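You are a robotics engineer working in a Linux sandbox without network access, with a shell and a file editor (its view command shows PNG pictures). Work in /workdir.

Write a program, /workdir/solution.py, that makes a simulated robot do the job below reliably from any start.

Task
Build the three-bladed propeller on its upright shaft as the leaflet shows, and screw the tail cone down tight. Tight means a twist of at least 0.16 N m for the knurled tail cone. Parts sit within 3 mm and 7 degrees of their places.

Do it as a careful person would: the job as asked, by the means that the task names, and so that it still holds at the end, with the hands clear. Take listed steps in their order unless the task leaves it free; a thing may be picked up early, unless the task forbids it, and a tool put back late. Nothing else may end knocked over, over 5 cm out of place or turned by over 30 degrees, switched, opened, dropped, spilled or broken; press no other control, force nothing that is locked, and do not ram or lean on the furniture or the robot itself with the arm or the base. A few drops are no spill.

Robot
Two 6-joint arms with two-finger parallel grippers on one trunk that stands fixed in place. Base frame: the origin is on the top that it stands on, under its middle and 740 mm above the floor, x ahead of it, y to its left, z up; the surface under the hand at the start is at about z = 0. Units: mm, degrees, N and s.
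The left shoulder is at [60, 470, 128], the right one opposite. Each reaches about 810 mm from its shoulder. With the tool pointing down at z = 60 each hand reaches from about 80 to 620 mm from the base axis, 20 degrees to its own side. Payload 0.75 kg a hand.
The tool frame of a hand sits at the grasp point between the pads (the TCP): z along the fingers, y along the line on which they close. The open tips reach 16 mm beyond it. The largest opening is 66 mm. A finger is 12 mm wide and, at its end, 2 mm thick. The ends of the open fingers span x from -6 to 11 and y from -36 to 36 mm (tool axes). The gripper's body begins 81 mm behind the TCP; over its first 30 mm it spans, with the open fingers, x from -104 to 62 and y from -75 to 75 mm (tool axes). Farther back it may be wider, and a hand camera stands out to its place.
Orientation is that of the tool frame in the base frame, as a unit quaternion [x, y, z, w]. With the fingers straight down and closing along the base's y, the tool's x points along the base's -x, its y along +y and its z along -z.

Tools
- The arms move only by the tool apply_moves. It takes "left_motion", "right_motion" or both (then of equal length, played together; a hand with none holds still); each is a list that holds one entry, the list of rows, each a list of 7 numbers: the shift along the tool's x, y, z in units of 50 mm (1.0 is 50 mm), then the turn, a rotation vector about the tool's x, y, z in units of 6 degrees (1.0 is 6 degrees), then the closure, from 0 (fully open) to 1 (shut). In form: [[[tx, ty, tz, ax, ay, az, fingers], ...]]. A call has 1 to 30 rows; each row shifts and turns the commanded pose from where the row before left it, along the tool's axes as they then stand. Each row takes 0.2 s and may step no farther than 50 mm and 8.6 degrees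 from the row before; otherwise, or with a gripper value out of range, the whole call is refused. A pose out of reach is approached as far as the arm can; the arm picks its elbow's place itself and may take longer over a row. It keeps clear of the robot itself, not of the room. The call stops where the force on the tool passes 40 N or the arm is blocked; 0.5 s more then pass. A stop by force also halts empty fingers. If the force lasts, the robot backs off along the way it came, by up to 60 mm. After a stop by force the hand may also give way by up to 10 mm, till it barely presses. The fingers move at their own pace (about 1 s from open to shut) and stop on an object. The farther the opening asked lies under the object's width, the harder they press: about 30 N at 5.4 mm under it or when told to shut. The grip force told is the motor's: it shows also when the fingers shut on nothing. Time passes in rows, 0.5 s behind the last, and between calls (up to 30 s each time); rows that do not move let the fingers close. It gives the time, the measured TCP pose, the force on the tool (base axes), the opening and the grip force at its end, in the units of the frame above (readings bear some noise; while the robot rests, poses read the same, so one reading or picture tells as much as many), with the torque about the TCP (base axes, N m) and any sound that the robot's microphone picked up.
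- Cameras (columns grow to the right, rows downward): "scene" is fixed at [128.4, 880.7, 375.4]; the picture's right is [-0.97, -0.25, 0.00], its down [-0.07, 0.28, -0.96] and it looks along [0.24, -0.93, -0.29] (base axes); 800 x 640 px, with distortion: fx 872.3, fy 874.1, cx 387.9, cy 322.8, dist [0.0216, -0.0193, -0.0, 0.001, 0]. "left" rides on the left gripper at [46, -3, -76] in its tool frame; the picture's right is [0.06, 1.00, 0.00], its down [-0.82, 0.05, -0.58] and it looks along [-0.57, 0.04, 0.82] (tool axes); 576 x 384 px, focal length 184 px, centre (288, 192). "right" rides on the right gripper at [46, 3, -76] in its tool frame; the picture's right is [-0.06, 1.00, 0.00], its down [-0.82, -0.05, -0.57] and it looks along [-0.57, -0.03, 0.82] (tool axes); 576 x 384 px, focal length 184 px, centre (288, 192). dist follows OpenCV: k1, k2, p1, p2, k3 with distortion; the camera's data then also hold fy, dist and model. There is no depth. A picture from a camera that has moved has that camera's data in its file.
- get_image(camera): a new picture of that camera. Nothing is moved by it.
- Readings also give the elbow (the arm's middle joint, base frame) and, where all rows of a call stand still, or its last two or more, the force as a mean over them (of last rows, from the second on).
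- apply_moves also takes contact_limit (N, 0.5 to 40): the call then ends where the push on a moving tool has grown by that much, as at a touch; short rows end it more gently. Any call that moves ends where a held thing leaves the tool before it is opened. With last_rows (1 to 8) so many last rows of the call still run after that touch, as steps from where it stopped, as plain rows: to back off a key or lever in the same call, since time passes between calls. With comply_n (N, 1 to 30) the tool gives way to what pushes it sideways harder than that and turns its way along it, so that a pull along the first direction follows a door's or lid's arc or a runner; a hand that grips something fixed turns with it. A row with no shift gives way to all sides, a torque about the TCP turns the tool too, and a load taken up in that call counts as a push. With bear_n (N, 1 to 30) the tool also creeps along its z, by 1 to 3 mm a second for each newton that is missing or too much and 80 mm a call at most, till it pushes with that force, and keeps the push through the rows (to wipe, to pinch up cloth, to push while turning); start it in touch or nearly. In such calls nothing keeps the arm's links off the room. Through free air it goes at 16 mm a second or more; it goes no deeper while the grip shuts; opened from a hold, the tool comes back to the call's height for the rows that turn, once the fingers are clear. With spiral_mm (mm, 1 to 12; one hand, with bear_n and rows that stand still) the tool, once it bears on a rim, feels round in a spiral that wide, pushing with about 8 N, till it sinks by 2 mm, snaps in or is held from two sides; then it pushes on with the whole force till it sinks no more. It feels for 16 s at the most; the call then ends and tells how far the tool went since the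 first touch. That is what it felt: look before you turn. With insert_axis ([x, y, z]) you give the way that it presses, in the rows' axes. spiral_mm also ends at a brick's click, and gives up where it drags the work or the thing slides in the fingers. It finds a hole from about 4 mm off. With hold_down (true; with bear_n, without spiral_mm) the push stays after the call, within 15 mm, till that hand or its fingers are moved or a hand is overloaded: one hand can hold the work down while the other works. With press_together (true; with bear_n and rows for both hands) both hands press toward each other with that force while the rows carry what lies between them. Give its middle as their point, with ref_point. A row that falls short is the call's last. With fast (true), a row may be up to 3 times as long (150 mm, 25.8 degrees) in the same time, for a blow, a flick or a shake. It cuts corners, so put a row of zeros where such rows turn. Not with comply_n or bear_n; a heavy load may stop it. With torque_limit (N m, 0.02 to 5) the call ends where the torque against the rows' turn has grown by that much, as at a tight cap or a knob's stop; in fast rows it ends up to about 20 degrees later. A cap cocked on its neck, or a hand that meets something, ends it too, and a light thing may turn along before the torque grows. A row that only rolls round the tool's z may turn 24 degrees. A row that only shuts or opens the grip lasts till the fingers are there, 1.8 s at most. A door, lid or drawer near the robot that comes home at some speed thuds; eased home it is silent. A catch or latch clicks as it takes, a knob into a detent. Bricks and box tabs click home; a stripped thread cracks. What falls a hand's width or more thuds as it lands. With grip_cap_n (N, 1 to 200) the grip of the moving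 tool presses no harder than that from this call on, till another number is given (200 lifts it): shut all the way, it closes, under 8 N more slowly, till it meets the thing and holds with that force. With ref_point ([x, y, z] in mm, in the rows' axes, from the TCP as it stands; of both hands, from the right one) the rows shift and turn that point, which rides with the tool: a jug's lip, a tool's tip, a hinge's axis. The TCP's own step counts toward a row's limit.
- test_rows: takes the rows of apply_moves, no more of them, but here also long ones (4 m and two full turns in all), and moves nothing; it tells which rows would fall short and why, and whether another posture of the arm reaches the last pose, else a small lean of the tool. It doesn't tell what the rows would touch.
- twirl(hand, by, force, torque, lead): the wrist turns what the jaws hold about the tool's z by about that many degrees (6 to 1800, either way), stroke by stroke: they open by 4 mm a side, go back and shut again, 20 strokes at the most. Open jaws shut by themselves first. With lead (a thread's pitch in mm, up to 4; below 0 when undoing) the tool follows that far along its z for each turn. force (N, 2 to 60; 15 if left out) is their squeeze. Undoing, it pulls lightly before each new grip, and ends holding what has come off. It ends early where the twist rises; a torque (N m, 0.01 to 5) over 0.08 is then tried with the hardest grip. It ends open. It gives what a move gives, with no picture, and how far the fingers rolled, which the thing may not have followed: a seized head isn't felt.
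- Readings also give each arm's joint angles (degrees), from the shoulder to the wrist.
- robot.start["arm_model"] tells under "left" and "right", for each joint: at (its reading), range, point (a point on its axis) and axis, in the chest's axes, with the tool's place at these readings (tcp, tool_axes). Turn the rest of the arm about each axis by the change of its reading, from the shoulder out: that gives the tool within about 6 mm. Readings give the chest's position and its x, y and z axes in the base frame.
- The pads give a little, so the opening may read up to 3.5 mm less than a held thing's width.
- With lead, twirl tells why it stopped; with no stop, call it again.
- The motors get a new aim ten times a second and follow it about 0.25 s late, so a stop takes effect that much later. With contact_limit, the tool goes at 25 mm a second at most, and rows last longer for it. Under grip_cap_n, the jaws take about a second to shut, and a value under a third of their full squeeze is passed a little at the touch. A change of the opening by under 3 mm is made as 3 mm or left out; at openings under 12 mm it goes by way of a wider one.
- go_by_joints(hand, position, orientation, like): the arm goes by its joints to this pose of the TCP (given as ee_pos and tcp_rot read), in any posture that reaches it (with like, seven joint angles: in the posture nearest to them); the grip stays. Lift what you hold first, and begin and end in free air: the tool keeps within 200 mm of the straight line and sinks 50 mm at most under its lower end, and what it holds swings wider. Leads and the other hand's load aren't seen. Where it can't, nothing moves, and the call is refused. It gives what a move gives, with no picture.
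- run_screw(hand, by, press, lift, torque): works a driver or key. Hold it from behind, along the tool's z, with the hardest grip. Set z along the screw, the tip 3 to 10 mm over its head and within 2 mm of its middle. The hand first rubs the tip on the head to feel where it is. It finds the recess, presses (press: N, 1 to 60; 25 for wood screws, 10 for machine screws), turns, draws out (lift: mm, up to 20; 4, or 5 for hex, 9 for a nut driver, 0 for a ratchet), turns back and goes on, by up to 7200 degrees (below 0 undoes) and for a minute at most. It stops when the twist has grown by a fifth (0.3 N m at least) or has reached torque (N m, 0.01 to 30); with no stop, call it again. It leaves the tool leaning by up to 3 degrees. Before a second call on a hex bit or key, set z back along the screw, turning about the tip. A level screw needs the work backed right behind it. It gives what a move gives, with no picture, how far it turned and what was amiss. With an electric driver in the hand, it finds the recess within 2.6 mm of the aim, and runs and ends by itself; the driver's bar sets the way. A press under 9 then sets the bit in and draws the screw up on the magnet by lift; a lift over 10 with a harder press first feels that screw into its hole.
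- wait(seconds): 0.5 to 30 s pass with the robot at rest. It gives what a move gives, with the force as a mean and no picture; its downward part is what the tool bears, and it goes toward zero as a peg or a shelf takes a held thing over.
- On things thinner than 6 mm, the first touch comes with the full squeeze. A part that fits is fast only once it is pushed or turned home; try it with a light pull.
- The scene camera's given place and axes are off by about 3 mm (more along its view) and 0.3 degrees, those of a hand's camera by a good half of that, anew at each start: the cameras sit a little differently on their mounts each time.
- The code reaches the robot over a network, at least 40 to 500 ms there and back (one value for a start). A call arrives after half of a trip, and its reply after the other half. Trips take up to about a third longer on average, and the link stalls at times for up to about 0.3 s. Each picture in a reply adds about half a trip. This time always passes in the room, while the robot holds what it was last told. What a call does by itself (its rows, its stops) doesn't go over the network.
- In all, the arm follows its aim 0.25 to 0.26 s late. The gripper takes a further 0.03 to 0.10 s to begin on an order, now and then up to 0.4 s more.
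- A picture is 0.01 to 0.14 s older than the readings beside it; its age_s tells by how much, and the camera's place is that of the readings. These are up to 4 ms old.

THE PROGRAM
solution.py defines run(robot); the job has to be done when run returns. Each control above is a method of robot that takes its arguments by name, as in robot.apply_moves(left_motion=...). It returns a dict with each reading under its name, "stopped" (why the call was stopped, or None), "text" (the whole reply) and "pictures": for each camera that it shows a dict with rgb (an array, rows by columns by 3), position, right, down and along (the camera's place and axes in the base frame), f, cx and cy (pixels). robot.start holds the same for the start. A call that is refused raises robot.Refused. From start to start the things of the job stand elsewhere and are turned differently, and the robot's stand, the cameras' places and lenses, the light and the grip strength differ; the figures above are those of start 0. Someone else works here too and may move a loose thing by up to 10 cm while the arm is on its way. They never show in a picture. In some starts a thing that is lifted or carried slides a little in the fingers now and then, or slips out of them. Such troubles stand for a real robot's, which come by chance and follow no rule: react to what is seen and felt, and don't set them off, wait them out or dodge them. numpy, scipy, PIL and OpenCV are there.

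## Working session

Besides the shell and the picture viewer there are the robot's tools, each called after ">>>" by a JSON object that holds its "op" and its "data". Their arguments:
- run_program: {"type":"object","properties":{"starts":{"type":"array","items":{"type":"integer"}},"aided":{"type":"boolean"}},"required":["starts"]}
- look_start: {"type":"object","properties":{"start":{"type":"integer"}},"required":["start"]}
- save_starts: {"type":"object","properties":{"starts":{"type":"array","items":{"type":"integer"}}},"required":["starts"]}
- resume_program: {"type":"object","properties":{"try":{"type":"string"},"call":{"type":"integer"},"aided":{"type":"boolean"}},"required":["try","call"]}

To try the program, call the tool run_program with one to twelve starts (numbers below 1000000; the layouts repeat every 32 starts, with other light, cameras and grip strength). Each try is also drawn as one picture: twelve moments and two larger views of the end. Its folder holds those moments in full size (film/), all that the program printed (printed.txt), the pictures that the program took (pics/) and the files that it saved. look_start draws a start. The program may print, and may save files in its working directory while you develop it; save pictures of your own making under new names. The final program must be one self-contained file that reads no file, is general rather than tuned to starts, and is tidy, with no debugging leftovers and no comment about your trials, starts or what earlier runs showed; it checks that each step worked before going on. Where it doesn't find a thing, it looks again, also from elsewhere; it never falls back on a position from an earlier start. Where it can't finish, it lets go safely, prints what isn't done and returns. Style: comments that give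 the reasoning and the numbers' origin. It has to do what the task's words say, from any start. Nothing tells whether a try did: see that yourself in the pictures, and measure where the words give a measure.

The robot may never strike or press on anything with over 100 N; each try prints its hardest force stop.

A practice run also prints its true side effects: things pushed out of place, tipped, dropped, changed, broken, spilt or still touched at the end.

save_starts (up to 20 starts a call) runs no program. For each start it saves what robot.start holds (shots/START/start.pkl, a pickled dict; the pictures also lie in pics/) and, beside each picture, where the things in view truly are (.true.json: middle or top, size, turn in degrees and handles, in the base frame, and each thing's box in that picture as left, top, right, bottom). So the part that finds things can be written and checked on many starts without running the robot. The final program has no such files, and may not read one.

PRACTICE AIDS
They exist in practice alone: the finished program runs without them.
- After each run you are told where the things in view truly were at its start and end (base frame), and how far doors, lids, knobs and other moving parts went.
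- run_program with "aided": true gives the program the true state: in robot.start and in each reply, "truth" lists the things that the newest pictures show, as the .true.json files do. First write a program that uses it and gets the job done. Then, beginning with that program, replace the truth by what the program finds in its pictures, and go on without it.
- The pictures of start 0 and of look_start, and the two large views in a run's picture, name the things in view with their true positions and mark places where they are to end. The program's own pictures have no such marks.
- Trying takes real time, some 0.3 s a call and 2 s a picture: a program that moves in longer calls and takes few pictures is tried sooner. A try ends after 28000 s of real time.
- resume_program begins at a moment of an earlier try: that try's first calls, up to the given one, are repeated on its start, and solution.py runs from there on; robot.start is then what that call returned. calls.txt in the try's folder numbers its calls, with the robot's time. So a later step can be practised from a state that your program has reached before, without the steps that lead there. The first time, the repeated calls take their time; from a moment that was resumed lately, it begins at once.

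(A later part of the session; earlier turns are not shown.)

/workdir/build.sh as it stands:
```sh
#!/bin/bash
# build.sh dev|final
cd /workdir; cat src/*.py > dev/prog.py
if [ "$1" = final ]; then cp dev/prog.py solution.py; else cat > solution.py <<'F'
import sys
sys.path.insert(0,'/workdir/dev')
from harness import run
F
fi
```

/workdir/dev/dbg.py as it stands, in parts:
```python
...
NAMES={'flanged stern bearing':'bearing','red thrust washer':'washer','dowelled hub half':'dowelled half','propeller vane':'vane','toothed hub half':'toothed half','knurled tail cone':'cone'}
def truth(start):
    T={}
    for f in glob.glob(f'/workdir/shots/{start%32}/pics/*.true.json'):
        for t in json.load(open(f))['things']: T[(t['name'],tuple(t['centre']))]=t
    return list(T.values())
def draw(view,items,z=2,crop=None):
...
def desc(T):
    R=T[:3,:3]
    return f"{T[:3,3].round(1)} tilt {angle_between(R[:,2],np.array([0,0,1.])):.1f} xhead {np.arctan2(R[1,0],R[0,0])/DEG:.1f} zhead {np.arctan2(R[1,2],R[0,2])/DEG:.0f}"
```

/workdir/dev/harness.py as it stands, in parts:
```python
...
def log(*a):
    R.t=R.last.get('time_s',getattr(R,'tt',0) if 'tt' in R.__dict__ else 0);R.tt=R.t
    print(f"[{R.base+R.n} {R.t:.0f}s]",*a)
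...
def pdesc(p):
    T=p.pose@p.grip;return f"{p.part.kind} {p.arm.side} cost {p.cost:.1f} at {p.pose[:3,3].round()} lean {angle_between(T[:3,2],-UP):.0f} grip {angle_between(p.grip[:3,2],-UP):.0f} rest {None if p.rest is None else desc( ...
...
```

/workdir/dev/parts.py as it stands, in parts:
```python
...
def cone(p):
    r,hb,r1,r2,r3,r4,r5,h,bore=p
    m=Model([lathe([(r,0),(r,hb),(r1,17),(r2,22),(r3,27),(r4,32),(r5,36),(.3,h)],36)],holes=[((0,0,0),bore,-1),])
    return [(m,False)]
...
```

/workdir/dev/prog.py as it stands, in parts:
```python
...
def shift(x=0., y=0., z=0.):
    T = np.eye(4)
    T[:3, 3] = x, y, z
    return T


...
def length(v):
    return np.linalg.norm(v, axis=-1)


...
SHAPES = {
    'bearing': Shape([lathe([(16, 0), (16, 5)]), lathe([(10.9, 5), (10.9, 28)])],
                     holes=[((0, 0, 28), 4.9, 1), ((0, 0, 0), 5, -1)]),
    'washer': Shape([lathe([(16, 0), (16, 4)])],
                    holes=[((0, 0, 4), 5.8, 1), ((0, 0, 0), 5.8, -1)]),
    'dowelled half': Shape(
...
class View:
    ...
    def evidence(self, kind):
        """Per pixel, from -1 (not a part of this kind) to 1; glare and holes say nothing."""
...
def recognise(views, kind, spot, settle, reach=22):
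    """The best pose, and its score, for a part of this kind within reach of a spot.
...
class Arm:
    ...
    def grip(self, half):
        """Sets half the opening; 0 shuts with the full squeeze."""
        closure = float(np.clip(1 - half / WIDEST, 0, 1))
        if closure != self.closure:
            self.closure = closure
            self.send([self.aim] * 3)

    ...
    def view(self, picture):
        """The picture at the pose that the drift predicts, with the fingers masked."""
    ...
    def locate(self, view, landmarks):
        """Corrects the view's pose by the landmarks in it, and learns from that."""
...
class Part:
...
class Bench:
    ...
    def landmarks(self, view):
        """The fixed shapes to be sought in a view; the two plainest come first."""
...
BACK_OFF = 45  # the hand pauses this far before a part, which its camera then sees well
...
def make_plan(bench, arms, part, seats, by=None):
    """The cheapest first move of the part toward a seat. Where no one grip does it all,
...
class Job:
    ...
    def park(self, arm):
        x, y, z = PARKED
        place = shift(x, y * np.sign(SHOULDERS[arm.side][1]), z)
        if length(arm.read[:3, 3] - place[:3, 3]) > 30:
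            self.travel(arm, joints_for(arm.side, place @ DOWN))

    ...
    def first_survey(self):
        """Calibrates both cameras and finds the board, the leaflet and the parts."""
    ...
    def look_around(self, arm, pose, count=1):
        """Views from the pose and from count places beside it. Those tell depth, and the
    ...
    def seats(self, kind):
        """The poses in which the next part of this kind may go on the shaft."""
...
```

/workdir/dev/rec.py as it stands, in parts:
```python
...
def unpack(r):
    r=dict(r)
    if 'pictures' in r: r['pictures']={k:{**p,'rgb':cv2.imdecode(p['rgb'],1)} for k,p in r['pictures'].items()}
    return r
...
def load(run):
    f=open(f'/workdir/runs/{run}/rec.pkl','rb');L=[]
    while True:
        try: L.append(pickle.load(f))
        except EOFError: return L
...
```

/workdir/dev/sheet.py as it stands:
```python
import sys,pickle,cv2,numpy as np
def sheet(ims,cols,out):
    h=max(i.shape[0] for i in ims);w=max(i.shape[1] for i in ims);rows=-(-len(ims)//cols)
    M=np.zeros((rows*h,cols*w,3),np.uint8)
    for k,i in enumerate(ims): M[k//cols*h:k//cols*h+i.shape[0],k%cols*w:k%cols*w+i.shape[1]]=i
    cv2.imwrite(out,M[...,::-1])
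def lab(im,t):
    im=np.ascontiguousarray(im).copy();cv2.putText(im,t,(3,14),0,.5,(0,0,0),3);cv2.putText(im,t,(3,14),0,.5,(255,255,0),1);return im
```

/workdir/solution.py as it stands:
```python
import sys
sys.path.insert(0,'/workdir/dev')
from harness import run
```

```bash
cd /workdir && cat src/f_work.py dev/harness.py dev/exp.py dev/dbg.py dev/rec.py dev/t_survey.py dev/vs.py dev/t_plan.py
```

```text
    def look(self, arm):
        """A picture that also corrects the hand's pose."""
        view = arm.view(arm.picture())
        free, tool = view.free, view.pose @ invert(arm.mount)
        for part in self.bench.parts:
            if part.in_hand is None or part is arm.load:
                view.cover(part.shape.solids,
                           part.pose if part.in_hand is None else tool @ part.in_hand, 3)
        view.located = arm.locate(view, self.bench.landmarks(view))
        view.free = free
        return view

    def look_around(self, arm, pose, count=1):
        """Views from the pose and from count places beside it. Those tell depth, and the
        lower ones look in at 40 degrees, from where the hub's teeth show."""
        offsets = ((75, 0, 5), (0, 100, -5), (0, -100, -5), (0, 70, -40), (0, -70, -40))
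        asides = np.array([pose @ shift(*offset) for offset in offsets])
        points = self.bench.obstacles()
        room = np.minimum(self.bench.headroom(asides, arm.half),
                          [self.bench.elbowroom(T, arm.half, points) for T in asides])
        costs = (self.bench.strain(arm.side, arm.joints_at(asides)) + tightness(room - 12)
                 + (0, 0, 0, 5, 5))
        views = []
        for place in [asides[i] for i in costs.argsort()[:count] if costs[i] < np.inf] + [pose]:
            self.go(arm, place)
            views.insert(0, self.look(arm))
        return views

    def sight(self, part, views):
        """Measures anew how a loose part lies."""
        kind = part.kind
        pose, share = refine(views, kind, part.pose, spread(2, 2, 2, 6, 6, 6))
        score, pose = max([(share + .5 * overlap(views, kind, pose), pose),
                           recognise(views, kind, part.middle, self.bench.let_down)],
                          key=lambda result: result[0])
        if score < .55:
            raise Trouble(f'the {kind} is not where it was')
        part.pose, part.score = pose, score

    def gauge(self, arm, view):
        """Measures how the held part sits in the fingers, where it may slide and pivot."""
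        part, pose = arm.load, view.pose
        view.pose = arm.mount
        prior = spread(1, .4, 1, 2, 4, 2)
        best = refine([view], part.kind, part.in_hand, prior)
        if best[1] < max(.5, .85 * part.score):
            pads = np.array([TIP_MIDDLE, 0, TIP - 4])
            best = max([best] + [
                refine([view], part.kind, nudge(part.in_hand, np.array([x, 0, z, 0, pivot, 0]), pads),
                       4 * prior, (2.5, 1.5, 1, .7))
                for x, z in ((0, 0), (0, 5), (-4, 2), (4, 2)) for pivot in (-30, -15, 0, 15, 30)],
                key=lambda result: result[1])
        view.pose = pose
        part.in_hand, part.score = best
        if part.score < .3 or arm.half < GRIPS[part.kind].half - 3:
            raise Trouble(f'the {part.kind} is not in the fingers')

    # -- taking and leaving parts

    def seats(self, kind):
        """The poses in which the next part of this kind may go on the shaft."""
        fitted = [p for p in self.bench.parts if p.fitted]
        heading = next((np.arctan2(*p.pose[1::-1, 0]) / DEG for p in fitted
                        if p.kind == 'dowelled half'), -90)
        seat = self.bench.board @ shift(z=SEAT_HEIGHTS[kind]) @ turn(2, heading)
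        if kind != 'vane':
            return [seat]
        return [s for s in seat @ THIRDS @ shift(DOWEL_CIRCLE)
                if all(length((s - p.pose)[:3, 3]) > 10 for p in fitted if p.kind == kind)]

    def pick(self, plan):
        """Takes a loose part; returns the plan as it stands after a closer look."""
        arm, part, kind = plan.arm, plan.part, plan.part.kind
        for other in self.arms:
            if other is not arm:
                self.park(other)
        arm.grip(WIDEST)
        views = self.look_around(arm, plan.pose @ plan.grip @ shift(z=-BACK_OFF),
                                 3 if kind == 'toothed half' else 1)
        self.sight(part, views)
        plan = make_plan(self.bench, self.arms, part, self.seats(kind), arm)
        if not np.isfinite(plan.cost):
            raise Trouble(f'no way to take the {kind}')
        part.pose = plan.pose
        arm.grip(GRIPS[kind].half + SPARE)
        self.go(arm, part.pose @ plan.grip @ shift(z=-24))
        for close in (False, True, True):
            views.insert(0, self.look(arm))
            part.pose, share = refine(views, kind, part.pose, spread(1, 1, .5, 2, 2, 2), (2, 1.3, 1, .7))
            if refine(views[:1], kind, part.pose, spread(.5, .5, .5, 1, 1, 1), (1.5, 1, .7))[1] < .6 * share:
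                raise Trouble(f'the {kind} has moved')
            goal = part.pose @ plan.grip
            miss = invert(goal) @ arm.pose @ (0, 0, TIP, 1) - (0, 0, TIP, 1)
            if (abs(miss[:3]) < (1.3, 2, 1.3)).all():
                break
            if not close:
                arm.line(goal @ shift(z=-1.5), 5)
            arm.settle(goal, across=1, height=1, rounds=5)
        held = invert(arm.pose) @ part.pose
        arm.grip(0)
        if abs(arm.half - GRIPS[kind].half) > 2.5:
            raise Trouble(f'the fingers missed the {kind}')
        part.in_hand, part.score, arm.load = shift(y=-carry(held, GRIPS[kind].point)[1]) @ held, 1, part
        arm.line(shift(z=30) @ arm.pose, 6)
        self.gauge(arm, self.look(arm))
        return plan

    def let_go(self, arm, spare=SPARE):
        part = arm.load
        arm.ease()
        part.pose = arm.pose @ part.in_hand
        arm.grip(GRIPS[part.kind].half + spare)
        part.in_hand = arm.load = None

    def set_down(self, arm, rest):
        """Lowers the held part till it touches, and leaves it there."""
        part = arm.load
        for rise in (35, 0):
            costs, places = rate_rest(self.bench, arm, part, rest, invert(part.in_hand)[None])
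            if not np.isfinite(costs[0]):
                raise Trouble(f'no way to set the {part.kind} down')
            goal = self.bench.let_down(part.kind, places[0]) @ invert(part.in_hand)
            if rise:
                self.go(arm, shift(z=rise) @ goal)
                self.gauge(arm, self.look(arm))
        arm.line(shift(z=4) @ goal, 6)
        arm.line(shift(z=-2) @ goal, 2, free=False)
        self.let_go(arm)
        arm.grip(WIDEST)
        arm.line(arm.pose @ shift(z=-BACK_OFF))
        part.pose = shift(*(part.middle - carry(rest, part.shape.middle)) * (1, 1, 0)) @ rest

    # -- assembling

    def choose_seat(self, arm):
        part = arm.load
        costs, places = rate_seats(self.bench, arm, part, self.seats(part.kind),
                                   invert(part.in_hand)[None])
        if not np.isfinite(costs[0]):
            raise Trouble(f'the {part.kind} sits too much askew in the fingers')
        return places[0]

    def line_up(self, arm, seat, height):
        """Holds the part this high over its seat."""
        part = arm.load
        mouth = (0, 0, MOUTHS.get(part.kind, 0))
        for _ in range(4):
            settled = arm.settle(shift(z=height) @ seat @ invert(part.in_hand),
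                                 carry(part.in_hand, mouth), height=2)
            self.gauge(arm, self.look(arm))
            miss = gap(arm.pose @ part.in_hand, seat, mouth)
            if length(miss[:2]) < .8 and length(miss[3:5]) < 2.5:
                return

    def above(self, arm, seat):
        """How high the held part's bore is over where it belongs."""
        mouth = (0, 0, MOUTHS.get(arm.load.kind, 0))
        return gap(seat, arm.pose @ arm.load.in_hand, mouth)[2]

    def start_on(self, arm):
        """Gets the held part's bore over the end of the shaft or dowel; returns its seat."""
        part = arm.load
        seat = self.choose_seat(arm)
        entry = (DOWEL_TOP if part.kind == 'vane' else SHAFT_TOP) - seat[2, 3] - MOUTHS.get(part.kind, 0)
        self.go(arm, shift(z=SHAFT_TOP + 20 - seat[2, 3]) @ seat @ invert(part.in_hand))
        self.gauge(arm, self.look(arm))
        for attempt in range(4):
            seat = self.choose_seat(arm)
            arm.line(shift(z=entry + 8) @ seat @ invert(part.in_hand), 5)
            self.line_up(arm, seat, entry + 5.5)
            for _ in range(5):
                arm.sink(.5)
                if self.above(arm, seat) < entry - 4:
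                    return seat
            arm.ease()
            arm.line(shift(z=10) @ arm.pose, 4)
        raise Trouble(f'the {part.kind} does not go on')

    def mount(self, arm):
        part = arm.load
        seat = self.start_on(arm)
        if part.kind == 'toothed half':
            arm.line(shift(z=13) @ seat @ invert(part.in_hand), 3, free=False)
            self.above(arm, seat)
        arm.line(shift(z=-3) @ seat @ invert(part.in_hand), 3, free=False)
        self.above(arm, seat)
        self.gauge(arm, self.look(arm))
        self.let_go(arm, 3.5 if part.kind == 'toothed half' else SPARE)
        arm.line(shift(z=SHAFT_TOP + 25 - arm.pose[2, 3]) @ arm.pose, 6)
        arm.grip(WIDEST)
        part.fitted, part.pose = True, seat
        self.check_stack(arm)

    def check_stack(self, arm):
        views = self.look_around(arm, arm.pose)
        stack = [p for p in self.bench.parts if p.fitted]
        for part in stack:
            others = [(p.shape, p.pose) for p in stack if p is not part]
            pose, part.score = refine(views, part.kind, part.pose, spread(.5, .5, 2, 2, 2, 5), blockers=others)
            part.pose = pose
        return views

    def advance(self, kind):
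        seats = self.seats(kind)
        plan = min((make_plan(self.bench, self.arms, p, seats) for p in self.bench.parts
                    if p.kind == kind and not p.fitted), key=lambda plan: plan.cost)
        if not np.isfinite(plan.cost):
            raise Trouble(f'no way to take the {kind}')
        plan = self.pick(plan)
        if plan.rest is None:
            self.mount(plan.arm)
        else:
            self.set_down(plan.arm, plan.rest)


import sys,os,json,pickle,time,traceback,glob
from rec import *
import prog,dbg
from dbg import *
R=None;J=None;PICS=[]
def log(*a):
    R.t=R.last.get('time_s',getattr(R,'tt',0) if 'tt' in R.__dict__ else 0);R.tt=R.t
    print(f"[{R.base+R.n} {R.t:.0f}s]",*a)
def checkpoint(j,tag=''):
    r=j.robot;j.robot=None
    for a in j.arms:a.robot=None
    pickle.dump(j,open(f'ck_{R.base+R.n}.pkl','wb'));j.robot=r
    for a in j.arms:a.robot=r
    log('CHECKPOINT',R.base+R.n,tag)
def shot(view,label,items=None,centre=None,h=70,z=3):
    j=J;arm=view.arm;tool=view.pose@invert(arm.mount)
    if items is None:
        items=[(s,j.bench.board,(255,0,255)) for s in (BOARD,BLOCK,STEELWORK,STANDS)]+[(p.shape,p.pose if p.in_hand is None else tool@p.in_hand,(0,255,255)) for p in j.bench.parts if p.in_hand is None or p is arm.load]
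    c=carry(tool,(3,0,24)) if centre is None else centre
    os.makedirs('v',exist_ok=True)
    cv2.imwrite(f'v/{view.n:04d}_{label}.png',lab(draw(view,items,z,(c,h)),f'{view.n} {label}')[...,::-1])
def wrap(cls,name,after):
    f=getattr(cls,name)
    def g(*a,**k):
        r=f(*a,**k);after(r,*a,**k);return r
    setattr(cls,name,g)
def aview(v,arm,p): v.arm=arm;v.n=R.base+R.n
wrap(Arm,'view',aview)
def alook(v,j,arm):
    if not v.located or abs(arm.play).max()>.4: log('look',arm.side,v.located,'play',arm.play)
    shot(v,'look')
wrap(Job,'look',alook)
wrap(Job,'sight',lambda r,j,p,vs:(log('sight',p.kind,f'{p.score:.2f}',desc(p.pose)),[shot(v,'sight',centre=p.middle,h=50,z=4) for v in vs]))
wrap(Job,'gauge',lambda r,j,arm,v,*a:(log('gauge',f'{arm.load.score:.2f}',arm.load.in_hand[:3,3].round(1),rotvec((arm.load.in_hand@invert(getattr(arm.load,'first',arm.load.in_hand)))[:3,:3]).round(1)),shot(v,'gauge'),arm.load.__dict__.setdefault('first',arm.load.in_hand)))
wrap(Job,'let_go',lambda r,j,*a:[p.__dict__.pop('first',0) for p in j.bench.parts])
wrap(Job,'above',lambda r,j,arm,seat:log('above',gap(seat,arm.pose@arm.load.in_hand,(0,0,MOUTHS.get(arm.load.kind,0))).round(1)))
wrap(Job,'check_stack',lambda vs,j,arm:([log('stack',p.kind,f'{p.score:.2f}',desc(invert(j.bench.board)@p.pose)) for p in j.bench.parts if p.fitted],[shot(v,'stack',centre=j.bench.board[:3,3]+(0,0,80),h=70) for v in vs]))
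def before(cls,name,fn):
    f=getattr(cls,name)
    def g(*a,**k): fn(*a,**k);return f(*a,**k)
    setattr(cls,name,g)
def pdesc(p):
    T=p.pose@p.grip;return f"{p.part.kind} {p.arm.side} cost {p.cost:.1f} at {p.pose[:3,3].round()} lean {angle_between(T[:3,2],-UP):.0f} grip {angle_between(p.grip[:3,2],-UP):.0f} rest {None if p.rest is None else desc(p.rest)}"
before(Job,'pick',lambda j,p:log('=== PLAN',pdesc(p)))
wrap(Job,'pick',lambda p,j,_:log('picked',pdesc(p)))
before(Job,'advance',lambda j,k:checkpoint(j,k))
before(Job,'mount',lambda j,a:checkpoint(j,'mount'))
wrap(Arm,'settle',lambda r,arm,goal,point=(0,0,16),*a,**k:r or log('settle',r,gap(arm.pose,goal,point).round(1)))
wrap(Arm,'grip',lambda r,arm,half:half==0 and log('grip',arm.side,half,'->',arm.half,R.last[arm.side+'_grasp_force']))
wrap(Job,'travel',lambda r,j,arm,q,*a,**k:(r or abs(arm.joints-q).max()>2.5) and log('travel',arm.side,r,arm.joints-q))
def run(robot):
    global R,J
    R=Rec(robot);R.base=0;out=sys.stdout;sys.stdout=open('log.txt','w',buffering=1);t=time.time()
    import exp
    try:
        if 'scene' not in robot.start.get('pictures',{}):
            run_,n=open('/workdir/dev/resume.txt').read().split();R.base=int(n)
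            J=pickle.load(open(f'/workdir/runs/{run_}/ck_{n}.pkl','rb'));J.robot=R
            for a in J.arms:a.robot=R;a.__dict__.setdefault('trim',np.zeros(6))
        else: J=Job(R)
        exp.main(J,R)
    except Exception: traceback.print_exc(file=sys.stdout);traceback.print_exc(limit=-2,file=out)
    log('wall',time.time()-t,'robot',R.wall)
from harness import *
def main(j,R):
    if not j.bench.parts: j.first_survey();j.arms[0].send([j.arms[0].aim])
    for kind in ('bearing','washer','dowelled half','vane','toothed half'):
        for _ in range(8):
            if all(p.fitted for p in j.bench.parts if p.kind==kind): break
            j.advance(kind)
    def mount(self,arm):
        checkpoint(j,'cone in hand');raise Trouble('stop')
    Job.mount=mount
    for _ in range(5): j.advance('cone')
import json,glob,os,cv2,numpy as np
from sheet import sheet,lab
import prog
from prog import *
np.set_printoptions(precision=2,suppress=True,linewidth=170)
NAMES={'flanged stern bearing':'bearing','red thrust washer':'washer','dowelled hub half':'dowelled half','propeller vane':'vane','toothed hub half':'toothed half','knurled tail cone':'cone'}
def truth(start):
    T={}
    for f in glob.glob(f'/workdir/shots/{start%32}/pics/*.true.json'):
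        for t in json.load(open(f))['things']: T[(t['name'],tuple(t['centre']))]=t
    return list(T.values())
def draw(view,items,z=2,crop=None):
    im=cv2.resize(np.uint8(np.clip(view.raw*1.0,0,255)),None,fx=z,fy=z,interpolation=cv2.INTER_CUBIC)
    for shape,pose,col in items:
        idx=shape.edges(carry(invert(pose),view.eye),False)
        P=carry(pose,shape.point[idx]);P=P[view.depth(P)>10]
        for u,v in np.int32(((view.project(P)+.5)*z)): 
            if 0<=u<im.shape[1] and 0<=v<im.shape[0]: im[v,u]=col
    if crop is not None:
        c,h=crop;u,v=(view.project(c)+.5)*z
        im=cv2.getRectSubPix(im,(int(2*h*z),)*2,(float(u),float(v)))
    return im
def scene(bench):
    return [(s,bench.board,(255,0,255)) for s in (BOARD,BLOCK,STEELWORK,STANDS)]+[(p.shape,p.pose,(0,255,255)) for p in bench.parts]
def desc(T):
    R=T[:3,:3]
    return f"{T[:3,3].round(1)} tilt {angle_between(R[:,2],np.array([0,0,1.])):.1f} xhead {np.arctan2(R[1,0],R[0,0])/DEG:.1f} zhead {np.arctan2(R[1,2],R[0,2])/DEG:.0f}"
import pickle,cv2,numpy as np,time
def pack(r):
    r=dict(r)
    if 'pictures' in r: r['pictures']={k:{**p,'rgb':cv2.imencode('.png',p['rgb'])[1]} for k,p in r['pictures'].items()}
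    return r
def unpack(r):
    r=dict(r)
    if 'pictures' in r: r['pictures']={k:{**p,'rgb':cv2.imdecode(p['rgb'],1)} for k,p in r['pictures'].items()}
    return r
class Rec:
    def __init__(s,robot):
        s.robot=robot;s.start=robot.start;s.Refused=robot.Refused;s.f=open('rec.pkl','wb');s.n=0;s.last=robot.start;s.wall=0;pickle.dump(('start',{},pack(robot.start)),s.f)
    def __getattr__(s,name):
        def call(**kw):
            t=time.time();r=getattr(s.robot,name)(**kw);s.wall+=time.time()-t;s.n+=1;s.last=r;pickle.dump((name,kw,pack(r)),s.f);s.f.flush();return r
        return call
def load(run):
    f=open(f'/workdir/runs/{run}/rec.pkl','rb');L=[]
    while True:
        try: L.append(pickle.load(f))
        except EOFError: return L
class End(BaseException): pass
class Replay:
    """feeds recorded replies; moves are matched loosely, pictures in order"""
    class Refused(Exception): pass
    def __init__(s,run,n=0): s.L=load(run);s.start=unpack(s.L[0][2]);s.n=n;s.last=s.start;s.wall=0
    def __getattr__(s,name):
        def call(**kw):
            if s.n+1>=len(s.L): raise End()
            if name=='get_image':
                while s.L[s.n+1][0]!=name:
                    s.n+=1
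                    if s.n+1>=len(s.L): raise End()
            elif s.L[s.n+1][0]=='get_image':
                return [r for k,_,r in s.L[:s.n+1] if k!='get_image'][-1]
            s.n+=1;s.last=unpack(s.L[s.n][2]);return s.last
        return call
import sys,time,pickle
from dbg import *
from rec import *
def one(run):
    start=int(run.split('start')[1]);t=time.time()
    j=Job(Replay(run));keep={}
    Job.travel=lambda *a,**k:None
    orig=j.take_stock
    def ts(views): keep['v']=views;keep['t']=time.time()-t;j.guesses=orig(views)
    j.take_stock=ts
    for a in j.arms: a.grip=lambda h:None
    j.first_survey()
    T=truth(start);b=[x for x in T if 'block' in x['name']]
    out=f"{run} t={keep['t']:.0f}/{time.time()-t:.0f} board {j.bench.board[:2,3]} true {b[0]['centre'][:2] if b else ''} leaf {j.bench.leaflet} n={[len(a.drift.joints) for a in j.arms]}\n"
    off=j.bench.board[:3,3]-np.r_[b[0]['centre'][:2],0]
    for x in T:
        if x['name'] in NAMES:
            k=NAMES[x['name']];c=np.array(x['centre'])+off
            G=sorted([g for g in j.guesses if length(g.middle-c)<25],key=lambda g:-g.score)
            P=[p for p in j.bench.parts if p.kind==k and length(p.middle-c)<25]
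            ok=P and length(P[0].middle-c)<2.5
            if not ok or '-v' in sys.argv or (len([g for g in G if g.kind!=k]) and P[0].score-[g for g in G if g.kind!=k][0].score<.12): out+=f"   {'ok ' if ok else 'BAD'} {k:14s} {x['centre']} tilt {x['tilt']} "+(f"{(P[0].middle-c).round(1)} " if P else 'MISSING ')+' '.join(f"{g.kind[:4]}:{g.score:.2f}" for g in G[:4])+'\n'
    fake=[g for g in j.guesses if all(length(g.middle-np.array(x['centre'])-off)>25 for x in T if x['name'] in NAMES)]
    out+=f"   min score {min(p.score for p in j.bench.parts):.2f} fakes "+' '.join(f"{g.kind[:4]}:{g.score:.2f}" for g in sorted(fake,key=lambda g:-g.score)[:3])
    sheet([draw(v,scene(j.bench),1) for v in keep['v']],3,f'/workdir/pics/sv{start}.png')
    for a in j.arms: a.robot=None;del a.grip
    pickle.dump((j.bench,j.arms,keep['v']),open(f'/tmp/sv{start}.pkl','wb'))
    return out
if __name__=='__main__':
    from multiprocessing import Pool
    cv2.setNumThreads(1)
    runs=[a for a in sys.argv[1:] if a[0]!='-']
    with Pool(2) as p:
        for o in p.imap(one,runs): print(o,flush=True)
import sys,glob,cv2
from sheet import sheet
run=sys.argv[1];a,b=(int(sys.argv[2]),int(sys.argv[3])) if len(sys.argv)>3 else (0,9999)
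pat=sys.argv[4] if len(sys.argv)>4 else ''
F=[f for f in sorted(glob.glob(f'/workdir/runs/{run}/v/*{pat}*.png')) if a<=int(f.split('/')[-1][:4])<=b]
if not pat: F=[f for f in F if not('look' in f and any(g!=f and g.split('/')[-1][:4]==f.split('/')[-1][:4] and 'gauge' in g for g in F))]
print(len(F));sheet([cv2.imread(f)[...,::-1] for f in F[:16]],4,'/workdir/pics/v.png')
from dbg import *
import pickle,time,sys
Z={'bearing':38,'washer':66,'dowelled half':70,'toothed half':82,'cone':102}
for st in sys.argv[1:]:
    b,arms,v=pickle.load(open(f'/tmp/sv{st}.pkl','rb'));out=f'{st}: '
    for p in b.parts:p.shunned={}
    hub=b.board@shift(z=70)@turn(2,-90);free=[hub@turn(2,s)@shift(17,0,14.8) for s in (0,120,240)];t=time.time()
    for kind in ('bearing','washer','dowelled half','vane','vane','vane','toothed half','cone'):
        seats=free if kind=='vane' else [hub@shift(z=Z[kind]-70)]
        out+=f' | {kind[:4]}'
        for it in range(4):
            pl=min((make_plan(b,arms,p,seats) for p in b.parts if p.kind==kind and not p.fitted),key=lambda p:p.cost)
            T=pl.pose@pl.grip;out+=f" {pl.arm.side[0]}{pl.cost:.1f}/{angle_between(T[:3,2],-UP):.0f}"
            if not np.isfinite(pl.cost): pl.part.fitted=True;break
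            if pl.rest is None:
                c,places=rate_seats(b,pl.arm,pl.part,seats,pl.grip[None]);pl.part.pose=places[0];pl.part.fitted=True
                free=[s for s in free if length(s[:3,3]-places[0][:3,3])>5 or kind!='vane'];break
            pl.part.pose=pl.rest;out+='>'
    print(out,f'{time.time()-t:.0f}s')
```

```bash
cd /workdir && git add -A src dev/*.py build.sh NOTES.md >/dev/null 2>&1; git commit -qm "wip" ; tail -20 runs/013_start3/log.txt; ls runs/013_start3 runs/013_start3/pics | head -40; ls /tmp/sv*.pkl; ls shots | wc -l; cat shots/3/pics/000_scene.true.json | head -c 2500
```

```text
                       ~~~~~~~~~^^^^^^^^
  File "/workdir/dev/harness.py", line 40, in g
    def g(*a,**k): fn(*a,**k);return f(*a,**k)
                                     ~^^^^^^^^
  File "/workdir/dev/prog.py", line 1500, in advance
    plan = self.pick(plan)
  File "/workdir/dev/harness.py", line 25, in g
    r=f(*a,**k);after(r,*a,**k);return r
  File "/workdir/dev/harness.py", line 40, in g
    def g(*a,**k): fn(*a,**k);return f(*a,**k)
                                     ~^^^^^^^^
  File "/workdir/dev/prog.py", line 1371, in pick
    self.sight(part, views)
    ~~~~~~~~~~^^^^^^^^^^^^^
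  File "/workdir/dev/harness.py", line 25, in g
    r=f(*a,**k);after(r,*a,**k);return r
  File "/workdir/dev/prog.py", line 1328, in sight
    raise Trouble(f'the {kind} is not where it was')
prog.Trouble: the cone is not where it was
[364 575s] wall 86.85143852233887 robot 81.62098479270935
runs/013_start3:
calls.txt
ck_303.pkl
ck_325.pkl
ck_360.pkl
film
film.png
log.txt
pics
printed.txt
rec.pkl
solution.py
v

runs/013_start3/pics:
345_left.json
345_left.png
347_left.json
347_left.png
350_left.json
350_left.png
352_left.json
352_left.png
354_left.json
354_left.png
357_left.json
357_left.png
361_left.json
361_left.png
364_left.json
364_left.png
368_left.json
368_left.png
371_left.json
371_left.png
376_left.json
376_left.png
380_left.json
380_left.png
382_left.json
/tmp/sv0.pkl
/tmp/sv1.pkl
/tmp/sv10.pkl
/tmp/sv11.pkl
/tmp/sv2.pkl
/tmp/sv3.pkl
/tmp/sv4.pkl
/tmp/sv5.pkl
/tmp/sv6.pkl
/tmp/sv7.pkl
/tmp/sv8.pkl
/tmp/sv9.pkl
32
{"time_s": 0.0, "things": [{"name": "flanged stern bearing", "centre": [326.0, -78.0, 26.0], "size": [32.0, 32.0, 28.0], "yaw": -89.0, "tilt": 0, "foot_top_z": [12.0, 40.0]}, {"name": "red thrust washer", "centre": [270.0, 230.0, 22.0], "size": [32.0, 32.0, 4.0], "yaw": -90.0, "tilt": 0, "foot_top_z": [20.0, 24.0], "box": [319, 483, 347, 502]}, {"name": "dowelled hub half", "centre": [360.0, 155.0, 29.0], "size": [52.0, 52.0, 22.0], "yaw": -90.0, "tilt": 0, "foot_top_z": [18.0, 40.0], "box": [279, 422, 320, 454]}, {"name": "propeller vane", "centre": [207.0, -173.0, 13.0], "size": [76.0, 46.0, 24.0], "yaw": 167.0, "tilt": 28, "foot_top_z": [-17.0, 44.0], "box": [475, 345, 521, 380]}, {"name": "propeller vane", "centre": [308.0, -195.0, 18.0], "size": [76.0, 46.0, 24.0], "yaw": 115.0, "tilt": 19, "foot_top_z": [-5.0, 41.0], "box": [437, 323, 460, 355]},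 {"name": "propeller vane", "centre": [473.0, -35.0, 13.0], "size": [76.0, 46.0, 24.0], "yaw": 29.0, "tilt": 29, "foot_top_z": [-18.0, 45.0], "box": [277, 350, 327, 377]}, {"name": "toothed hub half", "centre": [432.0, 214.0, 22.0], "size": [52.0, 52.0, 20.0], "yaw": 178.0, "tilt": 0, "foot_top_z": [12.0, 32.0], "box": [205, 435, 248, 469]}, {"name": "knurled tail cone", "centre": [434.0, 87.0, 26.0], "size": [32.0, 32.0, 38.0], "yaw": -134.0, "tilt": 107, "foot_top_z": [2.0, 49.0], "box": [262, 384, 293, 411]}, {"name": "blue shaft block", "centre": [320.0, 25.0, 64.0], "size": [112.0, 112.0, 103.0], "yaw": -90.0, "tilt": 0, "foot_top_z": [12.0, 115.0], "box": [319, 339, 379, 431]}, {"name": "propeller board", "centre": [345.0, 25.0, 18.0], "size": [540.0, 250.0, 36.0], "yaw": -90.0, "tilt": 0, "foot_top_z": [0.0, 36.0], "box": [161, 313, 506, 553]}, {"name": "propeller leaflet", "centre": [629.0, 37.0, 133.0], "size": [420.0, 193.0, 265.0], "yaw": -91.0, "tilt": 0, "foot_top_z": [0.0, 265.0], "box": [21, 161, 314, 457]}, {"name": "yellow duster", "centre": [328.0, 506.0, 13.0], "corners": [[228.0, 590.0, 1.0], [216.0, 430.0, 1.0], [433.0, 436.0, 1.0], [429.0, 591.0, 1.0]], "top_z": 46.0, "own_corners": [[216.0, 430.0, 1.0], [433.0, 436.0, 1.0], [429.0, 591.0, 1.0], [228.0, 590.0, 1.0]], "lies_open": 0.4, "box": [14, 573, 280, 655]}]}bash: git: command not found
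```

View /workdir/start0/pics/000_scene.png

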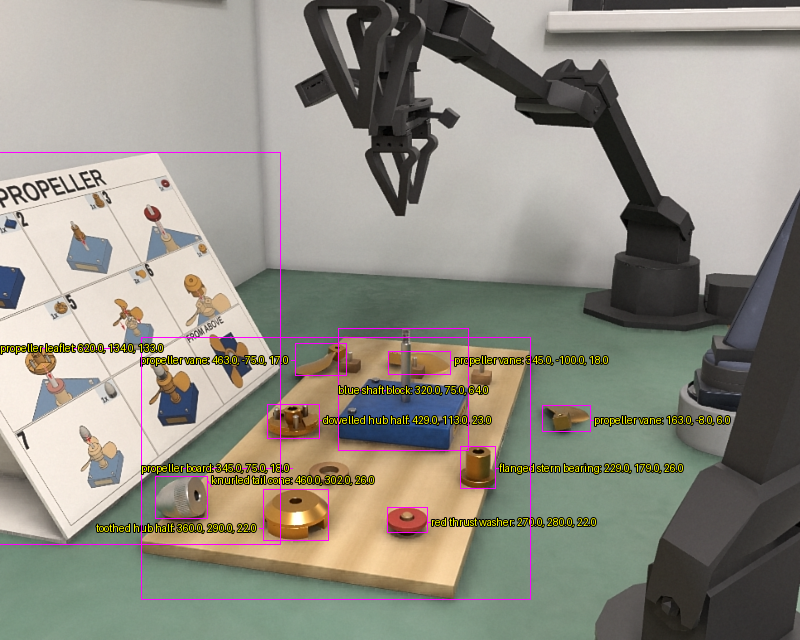

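```bash
cd /workdir && mkdir -p bak && cp -r src bak/src_1 && export OMP_NUM_THREADS=1 OPENBLAS_NUM_THREADS=1 && cat > dev/t20.py <<'E'
from dbg import *
from rec import *
import pickle
j=pickle.load(open('/workdir/runs/013_start3/ck_360.pkl','rb'))
L=load('013_start3')
print(len(L),[ (i,l[0]) for i,l in enumerate(L)][-8:])
arm=j.arms[0];cone=[p for p in j.bench.parts if p.kind=='cone'][0];print(desc(cone.pose),cone.score)
V=[]
for i,(n,k,r) in enumerate(L):
    if n=='get_image' and i>=len(L)-4:
        r=unpack(r);side=k['camera'];arm=[a for a in j.arms if a.side==side][0];arm.half=33
        v=arm.view(r['pictures'][side]);arm.locate(v,j.bench.landmarks(v));V.append(v)
V=V[::-1]
pickle.dump((j.bench,V,cone),open('/tmp/cone3.pkl','wb'))
ims=[]
s,pose=recognise(V,'cone',cone.middle,j.bench.let_down);print(s,desc(pose))
for v in V:
    ims.append(draw(v,[(cone.shape,cone.pose,(0,255,255)),(cone.shape,pose,(255,0,0))],4,(cone.middle,55)))
    raw=v.raw
    for im in (np.dstack([(v.evidence('cone')+1)*127]*3),np.dstack([(v.redness+.3)*400,(v.blueness+.6)*300,v.light])):
        v.raw=im;ims.append(draw(v,[],4,(cone.middle,55)))
    v.raw=raw
sheet(ims,3,'/workdir/pics/v.png')
E
cd dev && python t20.py
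```

```text
62 [(54, 'apply_moves'), (55, 'get_image'), (56, 'apply_moves'), (57, 'get_image'), (58, 'apply_moves'), (59, 'get_image'), (60, 'apply_moves'), (61, 'get_image')]
[452.9 104.7  31.6] tilt 99.0 xhead 28.6 zhead -169 0.5752481790581928
0.461838711515215 [456.5  96.   28.1] tilt 85.8 xhead 178.2 zhead 178
```

View /workdir/pics/v.png

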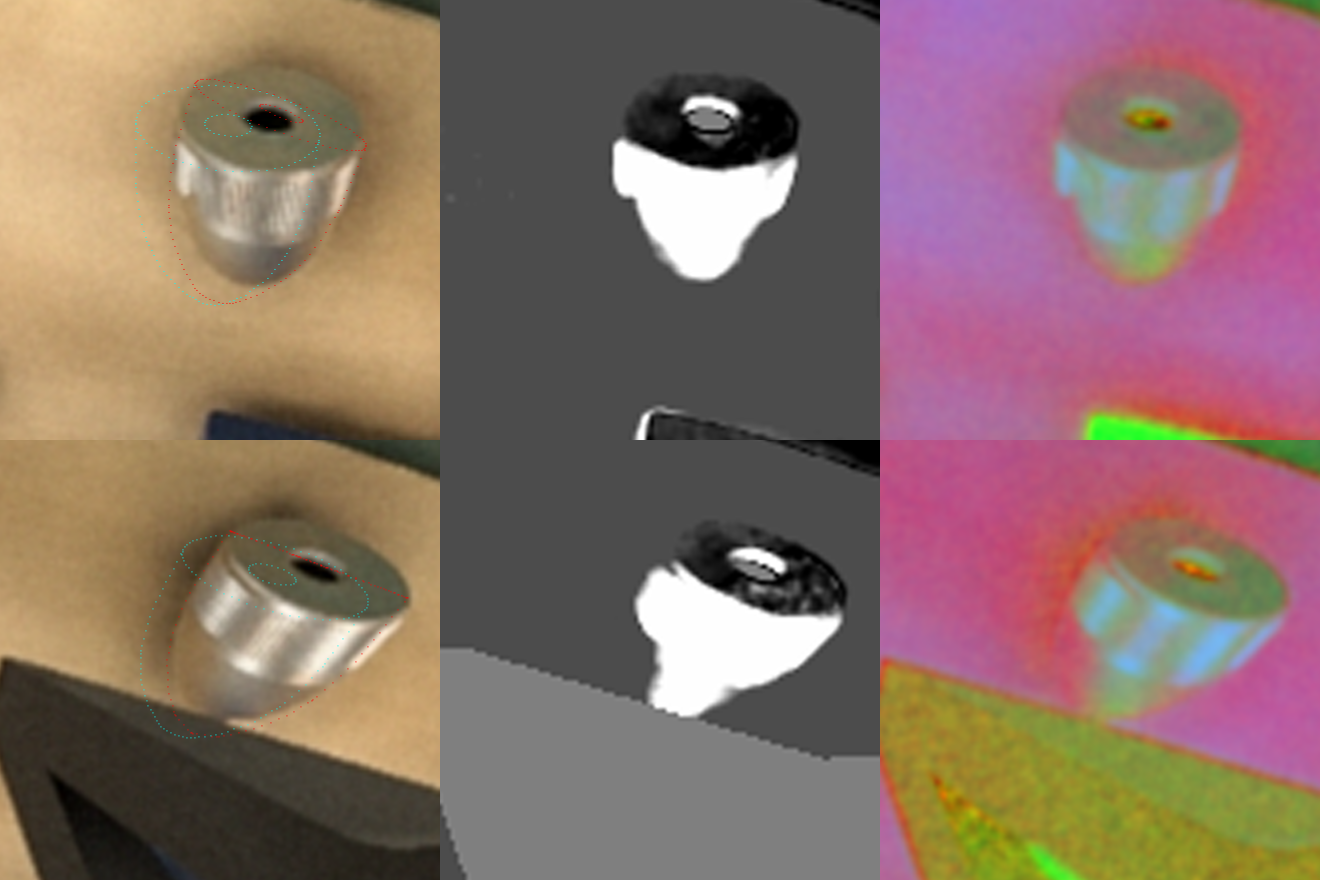

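```bash
cd /workdir && cat > dev/exp.py <<'E'
from harness import *
def light(v): return dict(png=cv2.imencode('.png',v.raw)[1],pose=v.pose,f=v.focal,c=v.centre+.5,gain=v.arm.gain,free=np.packbits(v.free),side=v.arm.side)
def main(j,R):
    start=int(os.getcwd().split('start')[1]);keep={}
    orig=j.take_stock
    def ts(views): orig(views);keep['survey']=[light(v) for v in views]
    j.take_stock=ts
    j.first_survey();del j.take_stock
    T=truth(start);b=[x for x in T if 'block' in x['name']][0]
    off=j.bench.board[:3,3]-np.r_[b['centre'][:2],0];keep['close']=[];keep['off']=off;nv=0
    jobs=[]
    for x in T:
        k=NAMES.get(x['name'])
        if not k: continue
        if k=='vane':
            nv+=1
            if nv!=1+start%3: continue
        c=np.array(x['centre'])+off
        P=[p for p in j.bench.parts if p.kind==k and length(p.middle-c)<25]
        if not P: log('MISSING',k);P=[Part(k,shift(*c-SHAPES[k].middle))]
        pl=make_plan(j.bench,j.arms,P[0],j.seats(k));log(pdesc(pl))
        if np.isfinite(pl.cost): jobs.append((pl,x))
    for arm in j.arms:
        for pl,x in jobs:
            if pl.arm is arm:
                try:
                    vs=j.look_around(arm,pl.pose@pl.grip@shift(z=-BACK_OFF),3 if pl.part.kind in('cone','toothed half') else 1)
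                    keep['close'].append((pl.part.kind,pl.part.pose,x,[light(v) for v in vs]))
                except Trouble as e: log('TROUBLE',e)
        j.park(arm)
    keep['bench']=j.bench
    pickle.dump(keep,open('data.pkl','wb'))
E
./build.sh dev
```

```text
(no output)
```

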